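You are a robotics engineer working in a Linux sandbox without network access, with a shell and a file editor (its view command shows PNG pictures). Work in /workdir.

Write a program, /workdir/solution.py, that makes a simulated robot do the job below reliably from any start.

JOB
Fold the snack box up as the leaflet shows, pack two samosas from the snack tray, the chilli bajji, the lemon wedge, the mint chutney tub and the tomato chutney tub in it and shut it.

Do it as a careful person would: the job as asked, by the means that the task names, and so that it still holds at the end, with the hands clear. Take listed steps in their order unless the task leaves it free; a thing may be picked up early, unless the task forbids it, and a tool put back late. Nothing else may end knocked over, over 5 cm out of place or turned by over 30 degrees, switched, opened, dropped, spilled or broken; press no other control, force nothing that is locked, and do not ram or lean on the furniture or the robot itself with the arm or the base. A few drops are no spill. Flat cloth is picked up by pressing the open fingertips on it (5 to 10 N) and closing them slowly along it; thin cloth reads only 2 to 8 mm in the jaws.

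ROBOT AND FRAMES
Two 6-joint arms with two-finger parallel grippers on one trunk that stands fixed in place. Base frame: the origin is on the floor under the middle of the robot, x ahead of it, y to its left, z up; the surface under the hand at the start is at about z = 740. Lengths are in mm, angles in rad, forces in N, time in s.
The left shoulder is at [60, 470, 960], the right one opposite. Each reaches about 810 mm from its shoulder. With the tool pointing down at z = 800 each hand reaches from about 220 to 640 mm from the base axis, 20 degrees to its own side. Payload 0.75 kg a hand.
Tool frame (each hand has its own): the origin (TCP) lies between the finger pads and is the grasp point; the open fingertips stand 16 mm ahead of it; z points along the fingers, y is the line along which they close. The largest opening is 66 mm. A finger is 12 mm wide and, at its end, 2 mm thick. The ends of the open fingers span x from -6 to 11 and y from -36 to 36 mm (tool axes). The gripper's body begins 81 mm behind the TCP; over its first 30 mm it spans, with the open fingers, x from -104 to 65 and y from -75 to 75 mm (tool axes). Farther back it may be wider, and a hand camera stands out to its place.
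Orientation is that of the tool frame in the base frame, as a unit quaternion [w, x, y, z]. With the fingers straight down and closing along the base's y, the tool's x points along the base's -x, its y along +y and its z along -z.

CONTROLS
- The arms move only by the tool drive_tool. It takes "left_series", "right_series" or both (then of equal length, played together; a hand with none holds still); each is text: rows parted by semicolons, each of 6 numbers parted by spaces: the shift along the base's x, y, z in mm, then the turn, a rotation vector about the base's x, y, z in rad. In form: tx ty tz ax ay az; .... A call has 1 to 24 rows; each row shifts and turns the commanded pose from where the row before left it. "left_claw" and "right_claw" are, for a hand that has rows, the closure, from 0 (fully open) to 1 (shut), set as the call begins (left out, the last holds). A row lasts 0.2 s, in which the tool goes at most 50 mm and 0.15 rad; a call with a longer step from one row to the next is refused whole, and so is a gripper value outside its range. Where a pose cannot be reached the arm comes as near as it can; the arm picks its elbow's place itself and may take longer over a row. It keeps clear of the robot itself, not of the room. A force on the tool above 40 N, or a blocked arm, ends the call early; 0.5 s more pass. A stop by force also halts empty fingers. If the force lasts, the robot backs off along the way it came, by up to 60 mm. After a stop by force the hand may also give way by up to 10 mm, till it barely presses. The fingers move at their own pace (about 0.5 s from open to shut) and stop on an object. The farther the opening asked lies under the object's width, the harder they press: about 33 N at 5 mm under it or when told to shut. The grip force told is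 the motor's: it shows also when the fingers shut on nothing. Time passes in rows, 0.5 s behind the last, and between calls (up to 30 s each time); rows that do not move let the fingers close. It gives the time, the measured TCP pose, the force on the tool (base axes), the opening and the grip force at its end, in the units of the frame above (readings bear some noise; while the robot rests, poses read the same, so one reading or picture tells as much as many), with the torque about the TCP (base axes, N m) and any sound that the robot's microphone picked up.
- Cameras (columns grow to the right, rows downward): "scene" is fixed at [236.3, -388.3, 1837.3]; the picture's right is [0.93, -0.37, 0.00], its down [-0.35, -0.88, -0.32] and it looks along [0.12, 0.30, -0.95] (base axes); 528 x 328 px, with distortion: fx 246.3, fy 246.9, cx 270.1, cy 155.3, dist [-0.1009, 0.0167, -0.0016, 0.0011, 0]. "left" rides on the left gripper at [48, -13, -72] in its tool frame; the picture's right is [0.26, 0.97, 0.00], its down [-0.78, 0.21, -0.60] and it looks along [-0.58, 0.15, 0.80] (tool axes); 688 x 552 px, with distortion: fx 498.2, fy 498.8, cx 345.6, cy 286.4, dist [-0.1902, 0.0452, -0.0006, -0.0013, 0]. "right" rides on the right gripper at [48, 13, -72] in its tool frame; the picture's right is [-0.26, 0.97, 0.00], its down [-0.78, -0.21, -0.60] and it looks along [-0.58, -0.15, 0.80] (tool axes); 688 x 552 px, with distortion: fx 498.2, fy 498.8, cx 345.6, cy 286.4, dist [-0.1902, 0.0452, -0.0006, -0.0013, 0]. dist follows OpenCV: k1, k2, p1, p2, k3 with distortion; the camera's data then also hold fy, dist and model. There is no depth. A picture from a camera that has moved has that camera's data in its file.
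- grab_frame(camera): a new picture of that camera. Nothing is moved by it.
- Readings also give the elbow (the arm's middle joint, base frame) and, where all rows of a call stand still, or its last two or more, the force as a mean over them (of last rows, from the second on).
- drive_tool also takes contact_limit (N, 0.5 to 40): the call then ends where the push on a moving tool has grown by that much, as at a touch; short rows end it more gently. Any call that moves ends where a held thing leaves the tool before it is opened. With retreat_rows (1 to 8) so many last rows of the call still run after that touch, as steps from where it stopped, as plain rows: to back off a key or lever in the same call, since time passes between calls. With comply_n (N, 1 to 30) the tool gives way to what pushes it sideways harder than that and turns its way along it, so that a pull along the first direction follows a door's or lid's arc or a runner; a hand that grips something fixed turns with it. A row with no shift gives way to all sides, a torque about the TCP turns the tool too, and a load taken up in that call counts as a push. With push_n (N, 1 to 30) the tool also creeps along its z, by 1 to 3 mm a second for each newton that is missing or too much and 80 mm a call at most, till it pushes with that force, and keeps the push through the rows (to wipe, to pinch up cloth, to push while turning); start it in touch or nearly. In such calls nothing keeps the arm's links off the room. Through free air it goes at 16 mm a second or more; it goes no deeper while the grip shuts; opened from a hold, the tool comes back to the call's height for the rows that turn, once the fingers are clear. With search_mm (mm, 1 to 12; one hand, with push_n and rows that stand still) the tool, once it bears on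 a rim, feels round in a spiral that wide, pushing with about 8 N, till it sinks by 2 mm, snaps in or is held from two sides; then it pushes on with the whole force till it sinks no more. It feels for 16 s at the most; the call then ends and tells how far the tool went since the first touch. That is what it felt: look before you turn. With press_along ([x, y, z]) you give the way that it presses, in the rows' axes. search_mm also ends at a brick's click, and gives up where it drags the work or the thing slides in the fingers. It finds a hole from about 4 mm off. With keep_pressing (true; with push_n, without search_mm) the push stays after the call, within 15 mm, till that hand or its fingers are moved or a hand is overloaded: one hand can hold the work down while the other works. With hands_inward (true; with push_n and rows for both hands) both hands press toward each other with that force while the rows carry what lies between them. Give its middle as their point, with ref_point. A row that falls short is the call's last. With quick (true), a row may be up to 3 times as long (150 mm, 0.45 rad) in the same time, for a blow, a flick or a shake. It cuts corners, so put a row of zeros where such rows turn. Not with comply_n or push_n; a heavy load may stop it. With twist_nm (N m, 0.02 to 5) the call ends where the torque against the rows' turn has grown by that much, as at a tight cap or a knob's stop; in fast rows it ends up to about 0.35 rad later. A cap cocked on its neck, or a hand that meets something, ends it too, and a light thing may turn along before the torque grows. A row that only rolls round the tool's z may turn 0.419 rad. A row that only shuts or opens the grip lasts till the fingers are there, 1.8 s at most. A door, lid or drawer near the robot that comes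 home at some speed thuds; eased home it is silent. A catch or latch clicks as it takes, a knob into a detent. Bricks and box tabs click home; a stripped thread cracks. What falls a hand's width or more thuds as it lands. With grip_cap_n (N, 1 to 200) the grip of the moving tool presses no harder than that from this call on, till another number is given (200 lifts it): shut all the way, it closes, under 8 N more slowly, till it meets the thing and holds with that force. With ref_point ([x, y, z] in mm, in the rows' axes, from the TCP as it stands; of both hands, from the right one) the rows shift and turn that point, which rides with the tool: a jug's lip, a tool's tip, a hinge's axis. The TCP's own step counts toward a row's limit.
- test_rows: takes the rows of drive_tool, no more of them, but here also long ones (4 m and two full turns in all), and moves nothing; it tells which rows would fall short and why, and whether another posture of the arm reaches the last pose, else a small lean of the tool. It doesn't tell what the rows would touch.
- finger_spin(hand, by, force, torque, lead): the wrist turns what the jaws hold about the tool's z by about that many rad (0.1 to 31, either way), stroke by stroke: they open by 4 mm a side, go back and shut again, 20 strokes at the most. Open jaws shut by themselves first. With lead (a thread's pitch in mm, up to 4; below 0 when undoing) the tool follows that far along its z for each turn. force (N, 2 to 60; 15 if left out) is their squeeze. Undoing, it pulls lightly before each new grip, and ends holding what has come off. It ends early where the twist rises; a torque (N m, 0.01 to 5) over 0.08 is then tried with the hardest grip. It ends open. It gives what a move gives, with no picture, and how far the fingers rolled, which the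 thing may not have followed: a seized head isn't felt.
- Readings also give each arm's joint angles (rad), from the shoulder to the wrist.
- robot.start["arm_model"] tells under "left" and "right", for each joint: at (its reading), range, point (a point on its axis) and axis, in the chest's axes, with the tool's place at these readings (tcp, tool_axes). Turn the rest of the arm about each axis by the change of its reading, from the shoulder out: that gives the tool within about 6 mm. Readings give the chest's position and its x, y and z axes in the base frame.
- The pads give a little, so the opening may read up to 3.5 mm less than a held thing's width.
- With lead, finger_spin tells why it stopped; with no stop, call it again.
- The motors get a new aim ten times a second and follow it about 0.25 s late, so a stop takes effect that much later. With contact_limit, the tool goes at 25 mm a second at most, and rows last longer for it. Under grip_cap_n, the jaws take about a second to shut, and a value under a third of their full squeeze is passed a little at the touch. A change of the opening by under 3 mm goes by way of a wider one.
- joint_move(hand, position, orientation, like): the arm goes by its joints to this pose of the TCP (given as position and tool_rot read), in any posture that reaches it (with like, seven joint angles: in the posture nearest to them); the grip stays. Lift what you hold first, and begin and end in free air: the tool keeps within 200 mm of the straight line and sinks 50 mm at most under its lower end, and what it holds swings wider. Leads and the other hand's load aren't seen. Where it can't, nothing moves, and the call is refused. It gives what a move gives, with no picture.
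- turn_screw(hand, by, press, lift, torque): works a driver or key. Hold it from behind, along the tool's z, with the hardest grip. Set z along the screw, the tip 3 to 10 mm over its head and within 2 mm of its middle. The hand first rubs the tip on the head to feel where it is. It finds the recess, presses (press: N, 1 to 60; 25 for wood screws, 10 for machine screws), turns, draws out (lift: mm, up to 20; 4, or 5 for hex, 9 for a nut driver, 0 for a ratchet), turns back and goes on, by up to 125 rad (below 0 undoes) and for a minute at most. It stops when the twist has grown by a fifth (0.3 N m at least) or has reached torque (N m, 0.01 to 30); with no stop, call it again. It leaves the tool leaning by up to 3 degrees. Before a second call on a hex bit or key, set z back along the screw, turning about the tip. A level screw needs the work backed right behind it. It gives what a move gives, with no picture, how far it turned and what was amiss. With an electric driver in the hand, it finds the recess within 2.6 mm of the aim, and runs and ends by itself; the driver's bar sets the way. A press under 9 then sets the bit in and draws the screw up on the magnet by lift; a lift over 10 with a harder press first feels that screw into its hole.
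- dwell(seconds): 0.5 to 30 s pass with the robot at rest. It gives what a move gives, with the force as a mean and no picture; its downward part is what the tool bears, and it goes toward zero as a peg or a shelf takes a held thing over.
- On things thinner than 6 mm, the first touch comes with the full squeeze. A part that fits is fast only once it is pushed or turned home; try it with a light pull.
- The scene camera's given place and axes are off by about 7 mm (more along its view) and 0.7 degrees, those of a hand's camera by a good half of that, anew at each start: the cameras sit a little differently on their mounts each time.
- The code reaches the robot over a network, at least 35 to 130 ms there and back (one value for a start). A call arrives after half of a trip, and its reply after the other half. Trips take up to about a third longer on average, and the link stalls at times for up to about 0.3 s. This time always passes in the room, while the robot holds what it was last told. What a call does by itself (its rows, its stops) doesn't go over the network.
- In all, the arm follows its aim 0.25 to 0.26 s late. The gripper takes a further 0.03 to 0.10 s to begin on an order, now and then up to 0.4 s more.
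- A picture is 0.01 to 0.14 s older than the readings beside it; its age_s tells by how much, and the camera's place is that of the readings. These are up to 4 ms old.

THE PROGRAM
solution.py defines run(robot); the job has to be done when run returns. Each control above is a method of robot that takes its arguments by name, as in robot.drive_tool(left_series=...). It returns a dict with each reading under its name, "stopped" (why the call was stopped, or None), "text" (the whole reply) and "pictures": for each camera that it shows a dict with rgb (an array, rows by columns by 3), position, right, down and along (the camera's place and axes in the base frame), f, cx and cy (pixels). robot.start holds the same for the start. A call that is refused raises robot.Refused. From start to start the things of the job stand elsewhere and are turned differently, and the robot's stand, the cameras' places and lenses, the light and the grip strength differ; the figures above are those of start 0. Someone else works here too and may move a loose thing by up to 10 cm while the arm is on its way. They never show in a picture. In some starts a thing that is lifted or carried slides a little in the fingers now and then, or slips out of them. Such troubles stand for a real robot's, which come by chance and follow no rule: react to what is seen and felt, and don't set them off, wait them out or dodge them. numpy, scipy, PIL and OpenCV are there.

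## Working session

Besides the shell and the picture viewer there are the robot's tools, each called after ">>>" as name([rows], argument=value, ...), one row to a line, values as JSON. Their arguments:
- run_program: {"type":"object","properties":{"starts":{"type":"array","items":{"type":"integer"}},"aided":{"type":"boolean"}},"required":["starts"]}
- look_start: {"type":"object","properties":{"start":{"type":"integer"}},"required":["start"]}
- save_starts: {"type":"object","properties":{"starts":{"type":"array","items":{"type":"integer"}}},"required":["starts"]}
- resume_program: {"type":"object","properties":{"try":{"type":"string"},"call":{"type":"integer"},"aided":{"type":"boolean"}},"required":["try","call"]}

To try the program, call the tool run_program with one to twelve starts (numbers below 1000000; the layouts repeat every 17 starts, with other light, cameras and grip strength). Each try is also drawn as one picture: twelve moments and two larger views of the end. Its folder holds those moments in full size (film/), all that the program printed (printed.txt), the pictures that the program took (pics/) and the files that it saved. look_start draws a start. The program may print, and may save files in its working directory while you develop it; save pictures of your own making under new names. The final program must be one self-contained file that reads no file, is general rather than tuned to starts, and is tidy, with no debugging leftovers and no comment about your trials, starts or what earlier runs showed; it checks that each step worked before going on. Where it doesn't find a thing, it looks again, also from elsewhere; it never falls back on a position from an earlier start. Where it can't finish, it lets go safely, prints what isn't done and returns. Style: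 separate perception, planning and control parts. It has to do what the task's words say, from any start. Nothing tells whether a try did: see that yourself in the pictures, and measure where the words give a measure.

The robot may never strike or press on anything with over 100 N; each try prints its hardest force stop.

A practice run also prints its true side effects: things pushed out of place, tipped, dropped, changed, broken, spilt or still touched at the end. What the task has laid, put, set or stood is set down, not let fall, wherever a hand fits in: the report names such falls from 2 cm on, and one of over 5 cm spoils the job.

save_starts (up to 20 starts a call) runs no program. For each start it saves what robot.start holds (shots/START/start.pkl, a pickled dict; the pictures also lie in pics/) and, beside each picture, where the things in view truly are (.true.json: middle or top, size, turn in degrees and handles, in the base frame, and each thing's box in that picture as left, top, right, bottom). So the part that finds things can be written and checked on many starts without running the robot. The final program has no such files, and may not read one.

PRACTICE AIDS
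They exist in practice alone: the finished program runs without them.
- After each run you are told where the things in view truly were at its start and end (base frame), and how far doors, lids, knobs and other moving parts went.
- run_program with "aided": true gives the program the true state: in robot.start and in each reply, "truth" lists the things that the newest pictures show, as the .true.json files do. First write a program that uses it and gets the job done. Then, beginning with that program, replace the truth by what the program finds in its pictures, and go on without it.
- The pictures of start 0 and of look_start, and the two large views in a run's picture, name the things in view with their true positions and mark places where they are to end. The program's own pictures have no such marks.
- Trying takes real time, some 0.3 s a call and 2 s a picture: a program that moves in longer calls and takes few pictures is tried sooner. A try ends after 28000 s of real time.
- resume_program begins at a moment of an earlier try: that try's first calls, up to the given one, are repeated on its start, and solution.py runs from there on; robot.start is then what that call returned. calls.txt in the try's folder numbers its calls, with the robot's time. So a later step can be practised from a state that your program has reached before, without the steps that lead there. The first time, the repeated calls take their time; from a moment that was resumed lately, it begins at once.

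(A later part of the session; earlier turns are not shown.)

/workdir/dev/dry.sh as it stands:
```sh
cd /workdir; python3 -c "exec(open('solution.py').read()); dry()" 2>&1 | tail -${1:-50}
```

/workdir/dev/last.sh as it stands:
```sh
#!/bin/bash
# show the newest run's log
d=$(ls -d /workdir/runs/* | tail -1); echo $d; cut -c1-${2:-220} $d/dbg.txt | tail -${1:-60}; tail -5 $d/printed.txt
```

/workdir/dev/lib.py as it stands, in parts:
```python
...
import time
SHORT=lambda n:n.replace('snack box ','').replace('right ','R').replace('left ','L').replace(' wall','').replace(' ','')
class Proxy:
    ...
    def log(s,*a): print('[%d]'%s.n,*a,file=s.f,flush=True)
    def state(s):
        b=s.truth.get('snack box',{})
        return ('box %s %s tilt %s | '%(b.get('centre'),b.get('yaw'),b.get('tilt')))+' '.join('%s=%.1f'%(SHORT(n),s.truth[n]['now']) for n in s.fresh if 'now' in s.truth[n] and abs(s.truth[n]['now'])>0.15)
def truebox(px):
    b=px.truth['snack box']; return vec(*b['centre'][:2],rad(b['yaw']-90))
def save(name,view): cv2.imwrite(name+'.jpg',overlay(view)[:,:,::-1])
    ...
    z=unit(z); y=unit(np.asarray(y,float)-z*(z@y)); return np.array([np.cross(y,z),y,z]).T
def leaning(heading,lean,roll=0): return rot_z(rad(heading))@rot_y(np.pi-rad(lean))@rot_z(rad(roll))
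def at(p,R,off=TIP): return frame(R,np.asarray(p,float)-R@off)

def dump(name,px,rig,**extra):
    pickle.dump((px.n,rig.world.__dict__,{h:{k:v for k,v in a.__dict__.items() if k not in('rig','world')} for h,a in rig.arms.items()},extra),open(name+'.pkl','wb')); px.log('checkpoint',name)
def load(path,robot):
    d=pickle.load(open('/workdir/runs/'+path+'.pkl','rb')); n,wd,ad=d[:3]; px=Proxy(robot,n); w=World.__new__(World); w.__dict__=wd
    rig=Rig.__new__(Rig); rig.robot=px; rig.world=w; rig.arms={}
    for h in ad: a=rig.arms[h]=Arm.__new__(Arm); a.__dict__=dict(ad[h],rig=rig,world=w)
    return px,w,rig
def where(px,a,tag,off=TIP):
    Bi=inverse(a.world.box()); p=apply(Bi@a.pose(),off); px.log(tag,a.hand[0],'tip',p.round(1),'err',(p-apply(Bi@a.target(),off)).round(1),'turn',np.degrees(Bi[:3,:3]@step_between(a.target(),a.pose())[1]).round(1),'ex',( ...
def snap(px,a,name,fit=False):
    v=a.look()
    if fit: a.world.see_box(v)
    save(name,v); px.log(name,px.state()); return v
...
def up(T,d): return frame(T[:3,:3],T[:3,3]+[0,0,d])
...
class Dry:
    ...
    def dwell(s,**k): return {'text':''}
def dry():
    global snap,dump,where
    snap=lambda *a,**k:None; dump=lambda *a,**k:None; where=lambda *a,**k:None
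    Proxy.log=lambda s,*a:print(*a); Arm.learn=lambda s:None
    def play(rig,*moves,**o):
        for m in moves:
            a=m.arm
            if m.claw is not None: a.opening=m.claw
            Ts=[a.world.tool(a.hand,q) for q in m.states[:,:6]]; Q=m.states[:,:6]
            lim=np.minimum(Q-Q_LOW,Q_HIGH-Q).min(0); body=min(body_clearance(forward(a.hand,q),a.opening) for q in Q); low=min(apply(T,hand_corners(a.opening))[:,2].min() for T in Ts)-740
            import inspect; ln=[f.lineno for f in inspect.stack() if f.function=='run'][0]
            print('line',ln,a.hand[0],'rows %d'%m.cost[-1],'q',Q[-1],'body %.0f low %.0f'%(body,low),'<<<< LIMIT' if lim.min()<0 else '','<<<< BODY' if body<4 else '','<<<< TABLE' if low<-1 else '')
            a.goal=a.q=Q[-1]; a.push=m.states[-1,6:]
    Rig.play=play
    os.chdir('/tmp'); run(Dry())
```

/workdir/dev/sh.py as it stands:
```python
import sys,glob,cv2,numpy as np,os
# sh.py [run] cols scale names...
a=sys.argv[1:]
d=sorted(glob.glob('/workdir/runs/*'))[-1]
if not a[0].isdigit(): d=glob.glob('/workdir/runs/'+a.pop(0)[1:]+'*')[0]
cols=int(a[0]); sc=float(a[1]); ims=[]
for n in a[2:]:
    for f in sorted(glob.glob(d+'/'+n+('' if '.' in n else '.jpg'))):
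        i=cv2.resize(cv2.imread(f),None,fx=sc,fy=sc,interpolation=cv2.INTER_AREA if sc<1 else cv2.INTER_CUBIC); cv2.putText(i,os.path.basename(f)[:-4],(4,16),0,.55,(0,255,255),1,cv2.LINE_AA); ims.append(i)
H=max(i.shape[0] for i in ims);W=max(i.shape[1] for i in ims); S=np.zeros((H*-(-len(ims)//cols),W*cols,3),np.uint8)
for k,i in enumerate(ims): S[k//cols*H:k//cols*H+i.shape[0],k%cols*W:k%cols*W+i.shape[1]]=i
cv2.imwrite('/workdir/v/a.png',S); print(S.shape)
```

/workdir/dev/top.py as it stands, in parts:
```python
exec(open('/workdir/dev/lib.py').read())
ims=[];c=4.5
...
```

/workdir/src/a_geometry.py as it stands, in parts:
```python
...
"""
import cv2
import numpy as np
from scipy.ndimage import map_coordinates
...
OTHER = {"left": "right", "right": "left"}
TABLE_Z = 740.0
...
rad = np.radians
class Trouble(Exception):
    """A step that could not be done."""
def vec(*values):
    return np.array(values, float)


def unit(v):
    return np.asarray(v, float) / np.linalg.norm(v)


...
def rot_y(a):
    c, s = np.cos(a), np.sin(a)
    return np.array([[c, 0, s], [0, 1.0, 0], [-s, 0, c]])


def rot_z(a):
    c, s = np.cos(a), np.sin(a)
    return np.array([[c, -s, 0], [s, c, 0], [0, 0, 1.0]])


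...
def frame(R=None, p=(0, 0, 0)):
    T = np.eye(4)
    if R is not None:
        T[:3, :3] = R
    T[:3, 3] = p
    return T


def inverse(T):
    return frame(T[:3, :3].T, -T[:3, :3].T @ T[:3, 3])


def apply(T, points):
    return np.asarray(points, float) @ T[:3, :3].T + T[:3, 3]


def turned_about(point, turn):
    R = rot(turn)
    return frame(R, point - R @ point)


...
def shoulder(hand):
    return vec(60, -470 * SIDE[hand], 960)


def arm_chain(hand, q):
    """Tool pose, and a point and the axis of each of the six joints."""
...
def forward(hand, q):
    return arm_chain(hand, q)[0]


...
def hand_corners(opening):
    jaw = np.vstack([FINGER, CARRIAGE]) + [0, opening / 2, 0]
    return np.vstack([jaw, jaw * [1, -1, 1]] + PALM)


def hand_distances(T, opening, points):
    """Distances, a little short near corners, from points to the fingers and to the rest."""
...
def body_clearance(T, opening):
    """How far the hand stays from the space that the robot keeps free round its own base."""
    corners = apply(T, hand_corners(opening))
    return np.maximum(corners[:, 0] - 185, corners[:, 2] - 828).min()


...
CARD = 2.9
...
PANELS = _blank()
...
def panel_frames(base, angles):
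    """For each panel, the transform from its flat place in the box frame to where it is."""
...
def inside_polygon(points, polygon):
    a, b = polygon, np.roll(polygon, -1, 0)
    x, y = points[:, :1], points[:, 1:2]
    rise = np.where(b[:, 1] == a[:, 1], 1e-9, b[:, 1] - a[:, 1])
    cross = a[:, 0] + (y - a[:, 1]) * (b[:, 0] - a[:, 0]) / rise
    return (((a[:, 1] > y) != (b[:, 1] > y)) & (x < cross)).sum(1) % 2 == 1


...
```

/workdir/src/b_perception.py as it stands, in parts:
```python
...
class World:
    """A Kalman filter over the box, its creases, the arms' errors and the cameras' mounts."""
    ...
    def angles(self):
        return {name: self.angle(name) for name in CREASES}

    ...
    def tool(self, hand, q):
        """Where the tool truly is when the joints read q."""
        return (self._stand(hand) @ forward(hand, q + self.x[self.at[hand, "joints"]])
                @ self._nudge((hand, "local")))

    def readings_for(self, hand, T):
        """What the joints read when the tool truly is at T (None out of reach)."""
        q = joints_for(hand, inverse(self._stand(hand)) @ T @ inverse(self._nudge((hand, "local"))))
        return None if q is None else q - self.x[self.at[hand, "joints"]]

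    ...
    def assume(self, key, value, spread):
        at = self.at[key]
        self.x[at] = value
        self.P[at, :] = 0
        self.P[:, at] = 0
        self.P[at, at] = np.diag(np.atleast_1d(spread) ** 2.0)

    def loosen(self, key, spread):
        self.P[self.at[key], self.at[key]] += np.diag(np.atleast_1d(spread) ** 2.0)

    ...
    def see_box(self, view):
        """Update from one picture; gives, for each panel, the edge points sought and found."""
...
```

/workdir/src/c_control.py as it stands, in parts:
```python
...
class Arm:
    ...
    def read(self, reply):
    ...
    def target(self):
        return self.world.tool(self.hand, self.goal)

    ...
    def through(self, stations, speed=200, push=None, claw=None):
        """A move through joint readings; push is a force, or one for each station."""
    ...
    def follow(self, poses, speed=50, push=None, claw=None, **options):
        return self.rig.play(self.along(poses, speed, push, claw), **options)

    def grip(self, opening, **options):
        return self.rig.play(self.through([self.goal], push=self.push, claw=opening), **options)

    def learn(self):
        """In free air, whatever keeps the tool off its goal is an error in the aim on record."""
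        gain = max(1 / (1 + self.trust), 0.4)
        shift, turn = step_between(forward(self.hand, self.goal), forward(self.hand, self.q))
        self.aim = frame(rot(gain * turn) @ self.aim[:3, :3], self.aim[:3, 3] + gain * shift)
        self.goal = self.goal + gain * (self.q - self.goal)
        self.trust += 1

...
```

```bash
cd /workdir; dev/last.sh 60 150
```

```text
/workdir/runs/023_start8
[55] at90 r tip [-46.   98.1  12.5] err [-1.  -3.1  0.9] turn [-0.5  0.1  0.5] ex [ 1.6  0.2 -3.4] w 12.8 sq 4.7
[56] b box [424.0, 31.0, 741.0] 177.0 tilt 0 | Rside=89.1 Rbackear=-0.3 Rfrontear=-0.4 front=0.9 Lside=15.3
[59] c box [431.0, 29.0, 742.0] 177.0 tilt 0 | Rside=44.9 Rbackear=-0.3 Rfrontear=-0.4 front=0.7 Lside=15.2
[62] at75 r tip [-51.   76.2  12.2] err [-1.1 -4.9  2.1] turn [-0.2 -0.3 -0.2] ex [ 0.6  0.8 -5. ] w 10.7 sq 4.7
[63] b box [449.0, 26.0, 741.0] 175.0 tilt 0 | Rside=77.5 Rbackear=-0.3 Rfrontear=-0.4 front=0.3 Lside=15.0
[64] at90 r tip [-52.7  76.3  10.2] err [-2.8 -2.4 -1.4] turn [-0.2  0.3  0.1] ex [ 0.6  0.5 -2. ] w 10.2 sq 3.6
[65] b box [445.0, 25.0, 741.0] 176.0 tilt 0 | Rside=94.1 Rbackear=-0.3 Rfrontear=-0.4 Lside=14.9
[66] held r tip [-52.7  76.3  10.2] err [-2.8 -2.4 -1.4] turn [-0.2  0.3  0.1] ex [ 0.6  0.5 -2. ] w 10.2 sq 3.6
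[67]    ! stopped in row 7 (right hand): the held thing left the tool; the commanded pose is now the measured one
[67] an arm was held up (stopped in row 7 (right hand): the held thing left the tool; the commanded pose is now the measured one)
[69] c box [456.0, 28.0, 742.0] 175.0 tilt 0 | Rside=53.3 Rbackear=-0.2 Rfrontear=-0.4 Lside=14.7
[71] c box [456.0, 28.0, 742.0] 175.0 tilt 0 | Rside=53.3 Rbackear=-0.2 Rfrontear=-0.4 Lside=14.7
[76] at112 r tip [-38.6   3.6  26.4] err [  5.4 -12.3  17. ] turn [-1.9 -1.6 -1. ] ex [-0.1  2.5 -8.3] w 5.1 sq 7.7
[77] b box [509.0, 27.0, 741.0] 174.0 tilt 0 | Rside=106.1 Rbackear=-0.2 Rfrontear=-0.4 Lside=14.9
[80] c box [516.0, 26.0, 741.0] 174.0 tilt 0 | Rside=57.9 Rbackear=-0.2 Rfrontear=-0.4 Lside=14.9
[82] a pose is out of the right arm's reach
[82] at128 r tip [-36.8  -8.4  21.5] err [ 6.4 -4.7 13.5] turn [-0.9 -1.2  0.6] ex [ 1.9 -1.4 -7.3] w 3.9 sq 2.4
[83] b box [539.0, 26.0, 741.0] 176.0 tilt 0 | Rside=60.4 Rbackear=-0.2 Rfrontear=-0.4 Lside=15.3
[83] a pose is out of the right arm's reach
[83] a pose is out of the right arm's reach
[84] c box [539.0, 26.0, 741.0] 176.0 tilt 0 | Rside=60.2 Rbackear=-0.2 Rfrontear=-0.4 Lside=15.3
[85]    ! stopped in row 4 (right hand): the held thing left the tool; the commanded pose is now the measured one
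[85] an arm was held up (stopped in row 4 (right hand): the held thing left the tool; the commanded pose is now the measured one)
[86]    ! stopped in row 3 (right hand): the held thing left the tool; the commanded pose is now the measured one
[86] an arm was held up (stopped in row 3 (right hand): the held thing left the tool; the commanded pose is now the measured one)
[86] checkpoint near
```

```bash
cd /workdir; cat > src/d_planning.py <<'E'


# ======================================================================================
# Planning
# ======================================================================================

TAPER = rad(5.6)                # the fingers' inner faces recede from the tips by this angle


def _panel_cloud(outline):
    rim = [np.linspace(a, b, int(np.linalg.norm(b - a) / 7) + 2)[:-1]
           for a, b in zip(outline, np.roll(outline, -1, 0))]
    low, high = outline.min(0), outline.max(0)
    grid = np.mgrid[low[0] + 7:high[0]:14, low[1] + 7:high[1]:14].reshape(2, -1).T
    flat = np.vstack(rim + [grid[inside_polygon(grid, outline)]])
    return np.c_[flat, np.full(len(flat), CARD / 2)]


PANEL_CLOUDS = {name: _panel_cloud(panel.outline) for name, panel in PANELS.items()}


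def box_cloud(frames):
    return np.vstack([apply(T, PANEL_CLOUDS[name]) for name, T in frames.items()])


def hand_cloud(T, opening):
    jaw = [piece + [0, opening / 2, 0] for piece in (FINGER, CARRIAGE)]
    pieces = jaw + [piece * [1, -1, 1] for piece in jaw] + PALM
    return apply(T, np.vstack([(piece[:, None] + piece[None])[np.triu_indices(len(piece))] / 2
                               for piece in pieces]))


def oriented(z, y):
    """Tool axes with the fingers along z, closing as nearly along y as can be."""
    z = unit(z)
    y = unit(y - z * (z @ y))
    return np.array([np.cross(y, z), y, z]).T


def leaning(heading, lean=0.0, roll=0.0):
    """Tool axes with the fingers leaning from straight down toward a heading."""
    return rot_z(heading) @ rot_y(np.pi - lean) @ rot_z(roll)


def placed(point, R, own=TIP):
    """The pose that puts a point of the tool at a point in the room."""
    return frame(R, point - R @ own)


def shifted(T, shift):
    return frame(T[:3, :3], T[:3, 3] + shift)


def drawn_back(T, distance):
    return shifted(T, -distance * T[:3, 2])


def crease_frame(frames, name, along=0.0):
    """A frame on a panel's crease: x along it, y out along the panel, z the way it folds."""
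    panel = PANELS[name]
    return frames[name] @ frame(np.array([panel.axis, panel.out, EZ]).T,
                                panel.pivot + panel.axis * along)


def width_of(name):
    panel = PANELS[name]
    return ((panel.outline - panel.pivot[:2]) @ panel.out[:2]).max()


def kept_angle(deepest):
    """The angle that a crease springs back to after a fold this deep."""
    return max(0.0, min(deepest - rad(17), 0.61 * (deepest - rad(11))))


class Bite:
    """A way to have a flap between the jaws.

    The leading finger's tip bears on the flap near its crease and the trailing finger on its
    free edge, so that turning the hand bends the crease without pushing the box away.
    """

    def __init__(self, name, along, lead, slant, flip, gap=8.0):
        self.name, self.along, self.lead, self.slant, self.flip = name, along, lead, slant, flip
        self.width, self.gap = width_of(name), gap
        self.opening = ((self.width - gap) * np.sin(lead - TAPER) + CARD * np.cos(lead))

    def crease(self, frames):
        return crease_frame(frames, self.name, self.along)

    def axes(self, lead, slant=None):
        across = vec(0, -np.sin(lead), np.cos(lead))
        return (rot(across * (self.slant if slant is None else slant))
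                @ oriented(-vec(0, np.cos(lead), np.sin(lead)), across * self.flip))

    def trailing_tip(self, opening):
        return TIP - [0, self.flip * opening / 2, 0]

    def holding(self, frames, opening=None):
        """The pose with the flap in the jaws; if they are wider, the trailing finger stays."""
        R = self.axes(self.lead)
        tip = vec(0, self.gap, CARD / 2) - self.flip * R[:, 1] * self.opening
        return self.crease(frames) @ placed(tip, R, self.trailing_tip(opening or self.opening))

    def pushing(self, frames, lead, overlap=12.0, clear=0.0, slant=None):
        """The pose in which the open jaws' trailing finger bears on the flap's outer side."""
        behind = CARD / 2 + clear + max(0.0, overlap * np.tan(lead - TAPER))
        return self.crease(frames) @ placed(vec(0, self.width - overlap, -behind),
                                            self.axes(lead, slant), self.trailing_tip(OPEN))


class Planner:
    """Judges poses and finds ways between them."""

    def __init__(self, rig):
        self.rig, self.world = rig, rig.world
        self.fixtures = np.zeros((0, 3))            # points on things that stand about

    def other_arm(self, hand):
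        arm = self.rig.arms[OTHER[hand]]
        _, joints, _ = arm_chain(arm.hand, arm.goal)
        forearm = np.linspace(joints[2], joints[3], 8)[:, None] + 35 * np.vstack([np.eye(3), -np.eye(3)])
        return np.vstack([hand_cloud(arm.target(), arm.opening), forearm.reshape(-1, 3)])

    def everything(self, hand):
        return np.vstack([box_cloud(self.world.frames()), self.fixtures, self.other_arm(hand)])

    def room(self, hand, poses, opening, avoid=None, touch=None):
        """The least room, in mm, along these poses: to the joints' limits and to things.

        The whole hand has to keep off the points in avoid, all but the fingers off those in touch.
        """
        least, before = 60.0, None
        for T in poses:
            q = self.world.readings_for(hand, T)
            if q is None or (before is not None and abs(q - before).max() > 1.6):
                return -100.0
            before = q
            least = min(least, 120 * np.minimum(q - Q_LOW, Q_HIGH - q).min(),
                        2 * body_clearance(forward(hand, q), opening),
                        apply(T, np.vstack(PALM))[:, 2].min() - TABLE_Z)
            if avoid is not None and len(avoid):
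                least = min(least, np.min(hand_distances(T, opening, avoid)))
            if touch is not None:
                least = min(least, 2 * hand_distances(T, opening, touch)[1].min())
        return least

    @staticmethod
    def best(choices, score, what):
        """The choice with the highest score, which has to be positive."""
        top, choice = max(((score(c), c) for c in choices), key=lambda pair: pair[0])
        if top <= 0:
            raise Trouble("found no way to %s (%.0f)" % (what, top))
        return choice

    def _raised(self, hand, T, height):
        inward = unit((shoulder(hand) - T[:3, 3]) * [1, 1, 0])
        for share in (0, 0.4, 0.8, 1.3):
            q = self.world.readings_for(hand, shifted(T, height * (EZ + share * inward)))
            if q is not None and (q > Q_LOW).all() and (q < Q_HIGH).all():
                return q
        return None

    def route(self, arm, T, opening):
        """Joint stations that take the hand to a pose through free air."""
        hand, points = arm.hand, self.everything(arm.hand)
        end = self.world.readings_for(hand, T)
        if end is None:
            raise Trouble("a pose is out of the %s arm's reach" % hand)

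        def clearance(q):
            pose = self.world.tool(hand, q)
            return min(min(np.min(hand_distances(pose, w, points)),
                           apply(pose, hand_corners(w))[:, 2].min() - TABLE_Z,
                           3 * body_clearance(forward(hand, q), w)) for w in {arm.opening, opening})

        def spare(stations):
            path = np.vstack([np.linspace(a, b, int(abs(b - a).max() / 0.06) + 2)[1:]
                              for a, b in zip([arm.goal] + stations, stations)])
            off = [abs(path - q).max(1) * 60 + gap - 2 for q, gap in ends]
            return min(clearance(q) - min(20, a, b) for q, a, b in zip(path, *off))

        ends = [(q, clearance(q)) for q in (arm.goal, end)]
        start, top = arm.target(), (-np.inf, None)
        for first, second in ((0, 0), (0, 50), (50, 0), (50, 50), (0, 110), (110, 0), (110, 110),
                              (180, 180), (260, 260)):
            stations = [self._raised(hand, pose, h) for pose, h in ((start, first), (T, second)) if h]
            if all(q is not None for q in stations):
                top = max(top, (spare(stations + [end]), stations + [end]), key=lambda pair: pair[0])
                if top[0] >= 0:
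                    break
        if top[0] < -14:
            raise Trouble("found no free way for the %s hand" % hand)
        return top[1]
E
cat > src/e_job.py <<'E'


# ======================================================================================
# The job
# ======================================================================================

HOLD_FORCE = 20.0


def trace(*words):
    pass


class Job:
    def __init__(self, robot):
        self.robot = robot
        self.world = World(robot.start["pictures"]["scene"])
        self.rig = Rig(robot, self.world)
        self.arms = self.rig.arms
        self.plan = Planner(self.rig)

    # ---- who does what ---------------------------------------------------------------

    def share_out(self):
        """Name the hands and the box's sides after the way the blank lies."""
        front_to_left = self.world.box()[1, 0] > 0
        self.front, self.back = (self.arms[h] for h in (HANDS if front_to_left else HANDS[::-1]))
        self.near, self.far = "+-" if front_to_left else "-+"
        self.toward_robot = 1 if front_to_left else -1

    def frames(self, base=None, **angles):
        """The panels' frames, were the box or some of its creases elsewhere."""
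        return panel_frames(self.world.box() if base is None else base,
                            {**self.world.angles(), **angles})

    # ---- getting about ---------------------------------------------------------------

    def travel(self, arm, T, opening=None):
        stations = self.plan.route(arm, T, arm.opening if opening is None else opening)
        self.rig.play(arm.through(stations, claw=opening))
        arm.learn()

    def park(self, arm):
        self.travel(arm, frame(leaning(0.0), (330, -380 * SIDE[arm.hand], 980)))

    def view_poses(self, arm, point, bearing, height):
        """Poses, fingers about down, from which the camera sees a point toward a bearing."""
        mount = self.world.mount(arm.hand)
        for turn in rad([0, 15, -15, 30, -30, 50, -50]):
            for lean in rad([0, 15, -15]):
                R = leaning(bearing + turn + SIDE[arm.hand] * 0.26, lean)
                sight = R @ mount[:3, :3] @ unit([0, -0.15, 1])
                eye = point + sight * height / sight[2]
                yield abs(turn) + abs(lean), placed(eye, R, mount[:3, 3])

    def look_at(self, arm, point, bearing, height=250):
        points = self.plan.everything(arm.hand)
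        _, T = self.plan.best(
            self.view_poses(arm, point, bearing, height),
            lambda c: (min(self.plan.room(arm.hand, [c[1]], OPEN, points), 25) - 10) / (1 + c[0]),
            "look at the work")
        self.travel(arm, T, OPEN)
        return self.look(arm)

    def look(self, arm):
        view = arm.look()
        view.seen = self.world.see_box(view)
        trace("look", view)
        return view

    # ---- holding the box down --------------------------------------------------------

    def hold(self, arm, spots, avoid, force=HOLD_FORCE):
        """Press shut fingers on one of some spots (box frame), keeping off the other hand's way."""
        box, hand = self.world.box(), arm.hand
        card = box_cloud(self.world.frames())
        avoid = np.vstack([avoid, self.plan.fixtures, card[card[:, 2] > TABLE_Z + 12]])

        def choices():
            for rank, spot in enumerate(spots):
                point = apply(box, np.r_[spot, CARD + 1])
                heading = np.arctan2(*(point - shoulder(hand))[1::-1])
                for turn in rad([0, 35, -35]):
                    for lean in rad([15, 28, 40]):
                        for roll in rad([0, 60, -60, 120, -120]):
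                            yield (3 * rank + 10 * lean + abs(roll),
                                   placed(point, leaning(heading + turn, lean, roll)))

        cost, T = self.plan.best(
            choices(), lambda c: (min(self.plan.room(hand, [c[1]], 0, avoid), 25) - 4) / (20 + c[0]),
            "hold the box down")
        self.travel(arm, shifted(T, 25 * EZ), 0)
        arm.follow([T, T], 60, push=[np.zeros(3), -force * EZ])
        trace("hold", arm)

    def let_go(self, arm):
        T = arm.target()
        arm.follow([T, shifted(T, 30 * EZ)], 80)

    # ---- folding ---------------------------------------------------------------------

    def push_path(self, bite, start, end, base=None):
        """Poses and forces for pushing a flap on with the trailing finger, fingers about down."""
        poses, forces = [], []
        for angle in np.linspace(start, end, int(abs(end - start) / rad(10)) + 2):
            frames = self.frames(base, **{bite.name: angle})
            poses.append(bite.pushing(frames, rad(86) - angle))
            forces.append(frames[bite.name][:3, 2] * 4.0)
        return poses, forces
E
cat > dev/exp.py <<'E'
exec(open('/workdir/dev/lib.py').read())
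def truth_now(px):
    return px.state()
def setup(job,px):
    global trace
    job.count=0
    def trace(tag,o=None,*more):
        w=job.world
        if isinstance(o,View):
            job.count+=1; name='%03d'%px.n; save(name,o); s=getattr(o,'seen',{})
            if 'snack box' in px.truth and not hasattr(job,'offset'): job.offset=w.box()@inverse(frame(rot_z(truebox(px)[2]),[*truebox(px)[:2],740]))
            d=''
            if 'snack box' in px.fresh:
                t=truebox(px); E=inverse(job.offset@frame(rot_z(t[2]),[*t[:2],740]))@w.box(); d='err %s %.1f'%(E[:2,3].round(1),np.degrees(np.arctan2(E[1,0],E[0,0])))
            px.log(tag,o.camera,name,np.sum(list(s.values()),0),d,'|',' '.join('%s=%.1f'%(n.replace(' ',''),np.degrees(a)) for n,a in w.angles().items() if abs(a)>.02),'|',px.state(),*more)
        elif isinstance(o,Arm): where(px,o,tag)
        else: px.log(tag,o,*more)
def jdump(name,job):
    extra={k:v for k,v in job.__dict__.items() if k not in('robot','world','rig','arms','plan','front','back')}; extra['fixtures']=job.plan.fixtures
    dump(name,job.robot,job.rig,**extra)
def jload(path,robot):
    px,w,rig=load(path,robot); d=pickle.load(open('/workdir/runs/'+path+'.pkl','rb')); extra=d[3] if len(d)>3 else {}
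    job=Job.__new__(Job); job.robot=px; job.world=w; job.rig=rig; job.arms=rig.arms; job.plan=Planner(rig); job.plan.fixtures=extra.pop('fixtures',job.plan.fixtures); job.__dict__.update(extra); job.share_out(); setup(job,px)
    return job,px,w
E
python3 - <<'E'
s=open('/workdir/dev/lib.py').read()
import re
s=s.replace("def leaning(heading,lean,roll=0): return rot_z(rad(heading))@rot_y(np.pi-rad(lean))@rot_z(rad(roll))\n","")
s=s.replace("    Proxy.log=lambda s,*a:print(*a); Arm.learn=lambda s:None","    Proxy.log=lambda s,*a:print(*a); Arm.learn=lambda s:None; Job.look=lambda s,a:None")
open('/workdir/dev/lib.py','w').write(s)
E
cat > solution.py <<'E'
exec(open('/workdir/dev/exp.py').read())
def run(robot):
    job,px,w=jload('022_start8/fork',robot); L,R=job.arms['left'],job.arms['right']; B=w.box()
    job.offset=B@inverse(frame(rot_z(rad(87)),(422,31,740)))
    bite=Bite('side+',-45,rad(20),rad(15),-1); w.assume('side-',rad(15),rad(2))
    def G(tilt,a,dx=0):
        base=shifted(B,dx*EX)@turned_about(PANELS['side-'].pivot,EX*rad(tilt)); return bite.holding(job.frames(base,**{'side+':rad(a-tilt)}))
    dn=vec(0,0,-3); R.follow([G(15,35),G(7,50,-10),G(2,62,-25),G(0,70,-40)],60,push=[dn*.3,dn*.6,dn,dn])
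    w.x[0]-=40; w.loosen('box',[3,3,.02]); w.assume('side+',rad(69),rad(2))
    job.look_at(L,apply(w.box(),[30,0,0]),rad(-90)); jdump('f70',job)
    poses,forces=job.push_path(bite,rad(70),rad(150))
    job.hold(L,[(60,-30),(75,-50)],np.vstack([hand_cloud(T,66) for T in poses[::3]]+[hand_cloud(R.target(),20)]))
    for k,end in enumerate([120,145,145,160]):
        poses,forces=job.push_path(bite,rad(70 if k==0 else 60),rad(end))
        if k==0: R.follow([poses[0]],70,push=forces[0],claw=66)
        R.follow(poses,60,push=forces); where(px,R,'end'); snap(px,R,'p%d'%k)
        if k==2: px.dwell(seconds=20)
        poses,forces=job.push_path(bite,rad(end),rad(55)); R.follow(poses,60,push=[f*u for f,u in zip(forces,np.linspace(1,0,len(forces)))],claw=66); snap(px,R,'q%d'%k)
    R.follow([up(R.target(),60)],80); w.assume('side+',rad(90),rad(6)); job.let_go(L); job.park(L); job.look_at(R,apply(w.box(),[0,40,0]),rad(90)); jdump('near',job)
E
dev/dry.sh | cut -c1-150
```

```text
line 8 r rows 10 q [ 1.12  0.68  1.61  0.16  0.58 -0.56] body 5 low 8   
line 10 l rows 15 q [ 0.81  0.36  1.57  0.01  1.15 -1.04] body 125 low 159   
line 12 l rows 12 q [0.76 0.65 1.58 0.25 0.65 0.17] body 121 low 28   
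line 12 l rows 8 q [0.76 0.71 1.58 0.27 0.6  0.15] body 155 low 3   
line 15 r rows 2 q [ 1.1   0.63  1.59  0.05  0.62 -0.51] body 5 low 8   
line 16 r rows 2 q [ 1.04  0.67  1.52  0.08  0.66 -0.59] body 25 low 32   
line 18 r rows 3 q [ 1.12  0.63  1.61  0.05  0.59 -0.49] body 15 low 26   
line 16 r rows 6 q [ 1.02  0.71  1.49  0.09  0.65 -0.62] body 15 low 22   
line 18 r rows 5 q [ 1.12  0.63  1.61  0.05  0.59 -0.49] body 15 low 22   
line 16 r rows 6 q [ 1.02  0.71  1.49  0.09  0.65 -0.62] body 15 low 22   
line 18 r rows 5 q [ 1.12  0.63  1.61  0.05  0.59 -0.49] body 15 low 22   
line 16 r rows 7 q [ 1.01  0.73  1.48  0.09  0.64 -0.63] body 15 low 14   
line 18 r rows 6 q [ 1.12  0.63  1.61  0.05  0.59 -0.49] body 15 low 14   
line 19 r rows 3 q [ 1.12  0.52  1.58  0.04  0.74 -0.47] body 15 low 26   
line 19 l rows 8 q [0.76 0.64 1.58 0.25 0.66 0.17] body 155 low 3   
line 19 l rows 9 q [ 0.32 -0.21  2.07  0.01  1.21  0.3 ] body 150 low 33   
line 19 r rows 3 q [ 1.    0.55  1.23 -0.02  1.32 -0.86] body 42 low 86   
```

```bash
cd /workdir; sed -i "s/R.follow(poses,60/R.follow(poses,25/g" solution.py
```

```text
(no output)
```

>>> resume_program(try="022_start8", call=53, aided=true)

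```text
start 8: the program ran to its end; ended at 177 s after 28 calls; force stops 0; side effects: none; picture: runs/024_start8/film.png
truly, at the start (base frame, mm): snack box middle [422.0, 31.0, 741.0], turned 177.0 degrees; samosa middle [569.0, 425.0, 762.0], turned 92.0 degrees; snack box inside top [422.0, 29.0, 743.0], turned 177.0 degrees; samosa middle [505.0, 446.0, 762.0], turned 152.0 degrees; chilli bajji middle [412.0, 405.0, 756.0], turned -178.0 degrees; lemon wedge middle [405.0, 462.0, 755.0], turned -168.0 degrees; mint chutney tub middle [642.0, -427.0, 755.0], turned 151.0 degrees; tomato chutney tub middle [315.0, -388.0, 755.0], turned 179.0 degrees; snack box right back ear middle [295.0, -83.0, 741.0], turned to 0.0 degrees (shut 90.0, open 0.0); snack box back wall middle [415.0, -90.0, 741.0], turned to -0.0 degrees (shut 90.0, open 0.0); snack box right lid wing middle [298.0, -203.0, 741.0], turned to 0.0 degrees (shut 90.0, open 0.0); snack box lid middle [409.0, -205.0, 741.0], turned to 0.0 degrees (shut 90.0, open 0.0); snack box right side middle [301.0, 37.0, 741.0], turned to 0.0 degrees (shut 90.0, open 0.0); snack box left back ear middle [536.0, -96.0, 741.0], turned to 0.0 degrees (shut 90.0, open 0.0); snack box left lid wing middle [520.0, -214.0, 741.0], turned to 0.0 degrees (shut 90.0, open 0.0); snack box left side middle [542.0, 24.0, 741.0], turned to 0.0 degrees (shut 90.0, open 0.0)
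truly, at the end (base frame, mm): snack box middle [388.0, 31.0, 742.0], turned 178.0 degrees; samosa middle [569.0, 425.0, 762.0], turned 92.0 degrees; snack box inside top [388.0, 29.0, 743.0], turned 178.0 degrees; samosa middle [505.0, 446.0, 762.0], turned 152.0 degrees; chilli bajji middle [412.0, 405.0, 756.0], turned -178.0 degrees; lemon wedge middle [405.0, 462.0, 755.0], turned -168.0 degrees; mint chutney tub middle [642.0, -427.0, 755.0], turned 151.0 degrees; tomato chutney tub middle [315.0, -388.0, 755.0], turned 179.0 degrees; snack box right back ear middle [282.0, -85.0, 765.0], turned to -6.3 degrees (shut 90.0, open 0.0); snack box back wall middle [383.0, -90.0, 742.0], turned to -0.0 degrees (shut 90.0, open 0.0); snack box right side middle [289.0, 35.0, 766.0], turned to 84.1 degrees (shut 90.0, open 0.0); snack box lid middle [379.0, -205.0, 741.0], turned to 0.0 degrees (shut 90.0, open 0.0); snack box left back ear middle [503.0, -94.0, 748.0], turned to 0.2 degrees (shut 90.0, open 0.0); snack box right lid wing middle [268.0, -204.0, 742.0], turned to 0.0 degrees (shut 90.0, open 0.0); snack box left side middle [508.0, 26.0, 748.0], turned to 15.0 degrees (shut 90.0, open 0.0); snack box right front ear middle [291.0, 157.0, 765.0], turned to -6.3 degrees (shut 90.0, open 0.0)
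truly, parts that move: snack box right back ear turns from 90 (shut) to 0 (open) degrees: 0 at the start, -16.6 to 0 on the way, -6.3 at the end; snack box back wall turns from 90 (shut) to 0 (open) degrees: -0 at the start, -0 to 1.9 on the way, -0 at the end; snack box right lid wing turns from 90 (shut) to 0 (open) degrees: 0 at the start, 0 to 0 on the way, 0 at the end; snack box lid turns from 90 (shut) to 0 (open) degrees: 0 at the start, 0 to 1.2 on the way, 0 at the end; snack box right side turns from 90 (shut) to 0 (open) degrees: 0 at the start, 0 to 143 on the way, 84.1 at the end; snack box left back ear turns from 90 (shut) to 0 (open) degrees: 0 at the start, 0 to 0.2 on the way, 0.2 at the end; snack box left lid wing turns from 90 (shut) to 0 (open) degrees: 0 at the start, 0 to 0 on the way, 0 at the end; snack box left side turns from 90 (shut) to 0 (open) degrees: 0 at the start, 0 to 15.1 on the way, 15 at the end
```

```bash
cd /workdir; dev/last.sh 60 190;  python3 dev/sh.py 3 .55 '0??' 'p[13]' 'q[13]'
```

```text
/workdir/runs/024_start8
[56] look left 056 [109 107] err [-0.9  0.2] 0.1 | side+=67.7 side-=15.5 | box [386.0, 30.0, 741.0] 177.0 tilt 0 | Rside=68.9 Rbackear=-0.3 Rfrontear=-0.4 front=0.7 Lfrontear=0.9
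[56] checkpoint f70
[58] hold l tip [ 61.9 -28.7   2.6] err [ 1.9  1.3 -1.3] turn [-0.1 -0.3 -0.3] ex [ -0.1   0.3 -18.8] w 0.1 sq 25.6
[60] end r tip [-46.6  48.8  34.7] err [-1.6  2.  -1.2] turn [-0.1  0.3  0.1] ex [-0.3 -3.3 -1. ] w 66.0 sq 0.5
[61] p0 box [387.0, 31.0, 741.0] 177.0 tilt 0 | front=0.7 Rside=114.4 Rbackear=-0.3 Lfrontear=0.9 Lside=15.1
[63] q0 box [387.0, 31.0, 741.0] 178.0 tilt 0 | Rside=57.9 front=0.7 Rbackear=-0.3 Lfrontear=0.9 Lside=15.1
[64] end r tip [-46.5  35.6  29.1] err [-1.5  0.8  3.4] turn [-0.   0.3  0.3] ex [ 4.3 -4.4 -8.7] w 66.0 sq 0.0
[65] p1 box [387.0, 31.0, 741.0] 178.0 tilt 0 | front=0.5 Rside=137.7 Rbackear=-5.6 Lfrontear=0.9 Lside=15.1
[67] q1 box [387.0, 31.0, 741.0] 178.0 tilt 0 | Rside=71.3 front=0.5 Rbackear=-1.1 Lfrontear=0.9 Lside=15.1
[68] end r tip [-46.5  34.6  29.7] err [-1.5 -0.1  3.9] turn [-0.2 -0.1  0. ] ex [ 2.7 -3.5 -8. ] w 66.0 sq 0.0
[69] p2 box [387.0, 31.0, 741.0] 178.0 tilt 0 | front=0.5 Rside=137.7 Rbackear=-5.4 Lfrontear=0.9 Lside=15.1
[72] q2 box [387.0, 32.0, 741.0] 178.0 tilt 0 | Rside=83.4 front=0.5 Rbackear=-0.8 Lfrontear=0.8 Lside=15.0
[73] end r tip [-43.9  33.8  25.6] err [1.1 3.7 8.1] turn [-0.  -0.1  0.4] ex [  6.3  -5.4 -14. ] w 66.0 sq 0.0
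[74] p3 box [387.0, 32.0, 741.0] 178.0 tilt 0 | front=0.5 Rside=143.0 Rbackear=-16.6 Lfrontear=0.8 Lside=15.0
[76] q3 box [387.0, 32.0, 741.0] 178.0 tilt 0 | Rside=84.2 front=0.5 Rbackear=-6.3 Lfrontear=0.8 Lside=15.0
[81] look right 081 [95 79] err [-1.4  0.6] -0.7 | side+=83.5 side-=15.6 | box [388.0, 31.0, 742.0] 178.0 tilt 0 | Rbackear=-6.3 Rside=84.1 Lbackear=0.2 Lside=15.0 Rfrontear=-6.3
[81] checkpoint near
(608, 1134, 3)
```

View /workdir/v/a.png

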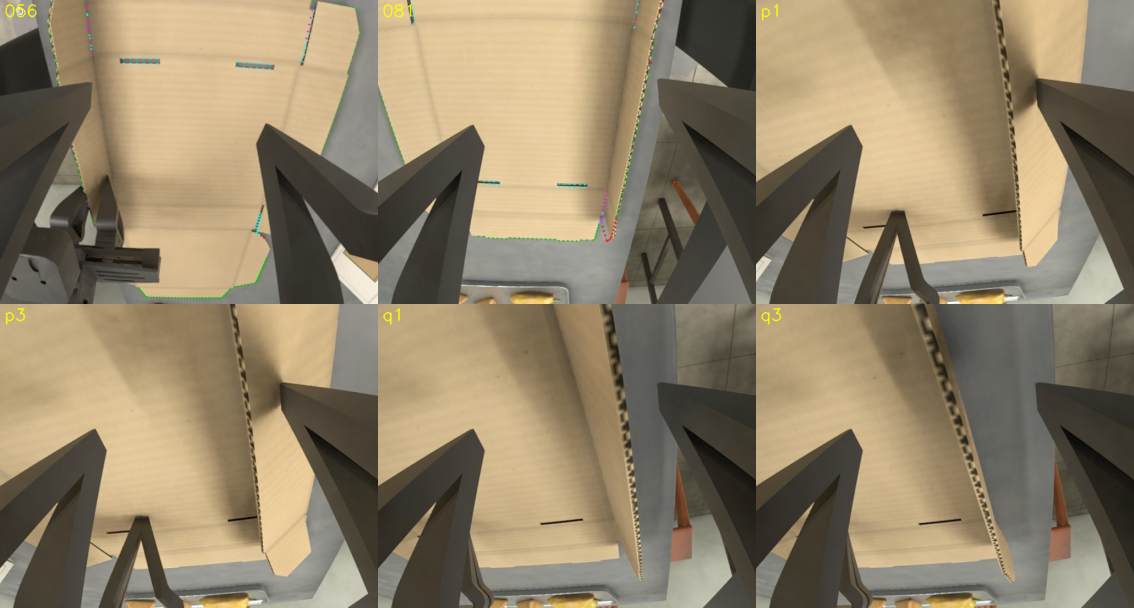

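```bash
cd /workdir; python3 - <<'E'
s=open('src/d_planning.py').read()
s=s.replace('''    def holding(self, frames, opening=None):
        """The pose with the flap in the jaws; if they are wider, the trailing finger stays."""
        R = self.axes(self.lead)
        tip = vec(0, self.gap, CARD / 2) - self.flip * R[:, 1] * self.opening
''','''    def holding(self, frames, opening=None, clear=0.0):
        """The pose with the flap in the jaws; if they are wider, the trailing finger stays."""
        R = self.axes(self.lead)
        tip = vec(0, self.gap, CARD / 2) - self.flip * R[:, 1] * (self.opening + clear)
''')
open('src/d_planning.py','w').write(s)
s=open('src/e_job.py').read()
a=s.index('    def push_path')
s=s[:a]+'''    def push_path(self, bite, start, end, base=None):
        """Poses and forces for pushing a flap on with the trailing finger, fingers about down."""
        poses, forces = [], []
        for angle in np.linspace(start, end, int(abs(end - start) / rad(10)) + 2):
            frames = self.frames(base, **{bite.name: angle})
            poses.append(bite.pushing(frames, rad(86) - angle))
            forces.append(frames[bite.name][:3, 2] * 5.0)
        return poses, forces

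    def turn_path(self, bite, start, end):
        return [bite.holding(self.frames(**{bite.name: angle}))
                for angle in np.linspace(start, end, int(abs(end - start) / rad(10)) + 2)]

    def way_in(self, bite):
        frames, wide = self.frames(), bite.opening + 18
        return [drawn_back(bite.holding(frames, wide, clear), back)
                for back, clear in ((40, 7), (6, 4), (0, 0.5))]

    def choose_bite(self, name, arms, alongs, deepest):
        """The arm and the bite that fold a flap, as it stands on the table, with most room."""
        frames, angle = self.frames(), self.world.angle(name)
        card = box_cloud(frames)

        def choices():
            for along, slant, lead, flip in product(alongs, rad([0, 18, -18]), rad([25, 35, 45]), (1, -1)):
                for gap in range(8, int(width_of(name)) - 14, 2):
                    bite = Bite(name, along, lead, slant, flip, gap)
                    if apply(bite.holding(frames), hand_corners(bite.opening))[:, 2].min() > TABLE_Z + 1:
                        yield from ((arm, bite) for arm in arms)
                        break

        def score(choice):
            arm, bite = choice
            entry = self.way_in(bite)[::2]
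            rest = self.turn_path(bite, angle, rad(70))[::2] + self.push_path(bite, rad(70), deepest)[0][::3]
            room = min(self.plan.room(arm.hand, entry, bite.opening + 18, self.plan.fixtures, card),
                       self.plan.room(arm.hand, entry[1:] + rest, bite.opening, self.plan.fixtures))
            return min(room, 20) * (bite.width - bite.gap) / (1 + bite.lead ** 2)

        return self.plan.best(choices(), score, "take hold of the " + name)
'''
open('src/e_job.py','w').write(s)
s=open('src/a_geometry.py').read()
s=s.replace('import cv2\n','from itertools import product\n\nimport cv2\n',1)
open('src/a_geometry.py','w').write(s)
E
cat > solution.py <<'E'
exec(open('/workdir/dev/exp.py').read())
def run(robot):
    job,px,w=jload('024_start8/near',robot); L,R=job.arms['left'],job.arms['right']
    for n in('front ear+','back ear+'): w.assume(n,rad(-6),rad(2))
    arm,bite=job.choose_bite('side-',[L,R],[55,-55],rad(130)); px.log(arm.hand,bite.__dict__); H=job.arms[OTHER[arm.hand]]
    way=job.way_in(bite); turn=job.turn_path(bite,w.angle('side-'),rad(70)); poses,forces=job.push_path(bite,rad(70),rad(135))
    sg=np.sign(bite.along*PANELS['side-'].axis[0])
    job.hold(H,[(-sg*50,0),(-sg*70,30)],np.vstack([hand_cloud(T,66) for T in poses[::3]]+[hand_cloud(T,20) for T in turn[::2]]))
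    job.travel(arm,way[0],bite.opening+18); arm.follow(way[1:],40); where(px,arm,'in'); snap(px,arm,'a0')
    arm.follow([turn[0]],30,claw=bite.opening-2); snap(px,arm,'a1'); arm.follow(turn,50,push=[0,0,-3]); where(px,arm,'70'); snap(px,arm,'a2')
    for k,(end,dw) in enumerate([(132,0),(132,0),(132,0),(132,5),(132,15),(132,30),(132,60)]):
        poses,forces=job.push_path(bite,rad(70 if k==0 else 60),rad(end))
        if k==0: arm.follow([poses[0]],60,push=forces[0],claw=66)
        arm.follow(poses,30,push=forces); px.log(px.last['t']); snap(px,arm,'p%d'%k)
        while dw>0: px.dwell(seconds=min(dw,30)); dw-=30
        poses,forces=job.push_path(bite,rad(end),rad(50)); arm.follow(poses,40,push=[f*u for f,u in zip(forces,np.linspace(1,0,len(forces)))],claw=66); px.log(px.last['t']); snap(px,arm,'q%d'%k)
    arm.follow([up(arm.target(),60)],80); w.assume('side-',rad(83),rad(6)); w.loosen('box',[2,2,.01]); job.let_go(H); job.park(R); job.look_at(L,apply(w.box(),[0,0,0]),rad(-90)); jdump('far',job)
E
time dev/dry.sh | cut -c1-190 | head -12
```

```text
Traceback (most recent call last):
  File "<string>", line 1, in <module>
    exec(open('solution.py').read()); dry()
                                      ~~~^^
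  File "<string>", line 90, in dry
  File "<string>", line 5, in run
  File "/workdir/src/e_job.py", line 141, in choose_bite
    return self.plan.best(choices(), score, "take hold of the " + name)
           ~~~~~~~~~~~~~~^^^^^^^^^^^^^^^^^^^^^^^^^^^^^^^^^^^^^^^^^^^^^^
  File "/workdir/src/d_planning.py", line 152, in best
    raise Trouble("found no way to %s (%.0f)" % (what, top))
Trouble: found no way to take hold of the side- (-1132)
real	0m0.658s
user	0m0.782s
sys	0m0.024s
```

```bash
cd /workdir; python3 - <<'E'
s=open('src/e_job.py').read()
s=s.replace("rad([0, 18, -18]), rad([25, 35, 45])","rad([0, 18, -18, 36, -36]), rad([25, 35, 45])")
s=s.replace("/ (1 + bite.lead ** 2)","/ (1 + bite.lead ** 2 + bite.slant ** 2)")
s=s.replace('''    # ---- folding ----''','''    # ---- moving the box --------------------------------------------------------------

    def take_wall(self, arm, wall, alongs, places=()):
        """Pinch a standing wall from above, so that the box can be taken to some places."""
        frames, box = self.frames(), self.world.box()
        points = np.vstack([self.plan.fixtures, self.plan.other_arm(arm.hand)])

        def score(bite):
            T = bite.holding(frames)
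            way = [drawn_back(T, 45), T] + [place @ inverse(box) @ T for place in places]
            return min(self.plan.room(arm.hand, way, 30, points, box_cloud(frames)), 25) / (1 + bite.slant ** 2)

        bite = self.plan.best((Bite(wall, along, 0.0, slant, flip, 20) for along, slant, flip
                               in product(alongs, rad([0, 20, -20]), (1, -1))), score, "take the box")
        T = self.between_jaws(bite, frames)
        self.travel(arm, drawn_back(T, 45), 30)
        arm.follow([T], 70)
        arm.grip(0)
        trace("wall", arm)

    @staticmethod
    def between_jaws(bite, frames):
        return bite.crease(frames) @ placed(vec(0, bite.gap, 0), bite.axes(bite.lead))

    def carry(self, arm, place, lift=0.0):
        """Take the box, which the hand has by a wall, to a place."""
        T = place @ inverse(self.world.box()) @ arm.target()
        arm.follow([shifted(T, lift * EZ)], 60)
        self.world.x[self.world.at["box"]] = [*place[:2, 3], np.arctan2(place[1, 0], place[0, 0])]
        self.world.loosen("box", [3, 3, 0.03])

    def leave_wall(self, arm):
        arm.grip(26)
        arm.follow([drawn_back(arm.target(), 45)], 90)

    # ---- folding ----''')
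open('src/e_job.py','w').write(s)
s=open('solution.py').read()
s=s.replace("    arm,bite=","    pl=frame(rot_z(rad(90)),(355,40,740)); job.take_wall(R,'side+',[0],[pl]); job.carry(R,pl); job.leave_wall(R); job.look_at(R,apply(w.box(),[0,-60,0]),rad(60)); job.park(R)\n    arm,bite=")
open('solution.py','w').write(s)
E
time dev/dry.sh | cut -c1-190 | head -18
```

```text
Traceback (most recent call last):
  File "<string>", line 1, in <module>
    exec(open('solution.py').read()); dry()
                                      ~~~^^
  File "<string>", line 90, in dry
  File "<string>", line 6, in run
  File "/workdir/src/e_job.py", line 176, in choose_bite
    return self.plan.best(choices(), score, "take hold of the " + name)
           ~~~~~~~~~~~~~~^^^^^^^^^^^^^^^^^^^^^^^^^^^^^^^^^^^^^^^^^^^^^^
  File "/workdir/src/d_planning.py", line 152, in best
    raise Trouble("found no way to %s (%.0f)" % (what, top))
Trouble: found no way to take hold of the side- (-42)
line 5 r rows 3 q [ 1.23  0.83  1.07 -0.14  1.17 -0.28] body 35 low 64   
line 5 r rows 3 q [ 1.22  0.91  1.08 -0.15  1.08 -0.28] body 10 low 19   
line 5 r rows 0 q [ 1.22  0.91  1.08 -0.15  1.08 -0.28] body 10 low 21   
line 5 r rows 1 q [ 1.25  0.88  1.13 -0.15  1.06 -0.29] body 10 low 21   
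line 5 r rows 0 q [ 1.25  0.88  1.13 -0.15  1.06 -0.29] body 10 low 20   
line 5 r rows 2 q [ 1.26  0.81  1.11 -0.14  1.15 -0.29] body 10 low 20   
real	0m1.037s
user	0m1.127s
sys	0m0.079s
```

```bash
cd /workdir; cat > /tmp/t.py <<'E'
exec(open('/workdir/dev/exp.py').read())
os.chdir('/tmp')
job,px,w=jload('024_start8/near',Dry()); w.x[:3]=[355,40,rad(90)]
fr=job.frames(); card=box_cloud(fr)
for along,slant,lead,flip in product([55,-55],[18,-18,36,-36],[35,45],[1,-1]):
    for gap in range(8,34,2):
        b=Bite('side-',along,rad(lead),rad(slant),flip,gap)
        if apply(b.holding(fr),hand_corners(b.opening))[:,2].min()>741: break
    else: continue
    for h in HANDS:
        e=job.way_in(b); qs=[w.readings_for(h,T) for T in e+job.turn_path(b,rad(15),rad(70))[-1:]+job.push_path(b,rad(70),rad(130))[0][-1:]]
        if qs[2] is not None: print(h,along,slant,lead,flip,gap,qs[0],qs[2],qs[-1],job.plan.room(h,e[::2],b.opening+18,None,card).__round__(0))
E
python3 /tmp/t.py
```

```text
right 55 -36 45 -1 32 None [0.57 1.39 0.36 0.78 1.43 2.17] [0.75 0.75 1.52 0.86 0.62 1.65] -100.0
left -55 18 45 1 30 None [0.53 1.32 0.4  0.54 1.62 2.15] [0.71 0.65 1.59 0.41 0.72 2.  ] -100.0
left -55 36 35 1 32 [0.37 1.32 0.49 0.84 1.61 2.1 ] [0.43 1.25 0.69 0.86 1.48 2.03] [0.61 0.63 1.78 1.01 0.58 1.38] -18.0
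left -55 36 35 -1 32 [ 0.38  1.37  0.36  0.85  1.65 -0.98] [ 0.44  1.28  0.63  0.86  1.5  -1.08] [ 0.62  0.62  1.77  0.99  0.59 -1.73] -24.0
left -55 36 45 1 32 [0.39 1.1  0.87 0.79 1.36 1.89] [0.45 1.1  0.95 0.82 1.27 1.86] [0.61 0.63 1.78 1.01 0.58 1.38] 8.0
left -55 36 45 -1 32 [ 0.4   1.11  0.83  0.79  1.37 -1.23] [ 0.45  1.11  0.91  0.81  1.28 -1.25] [ 0.62  0.62  1.77  0.99  0.59 -1.73] 7.0
```

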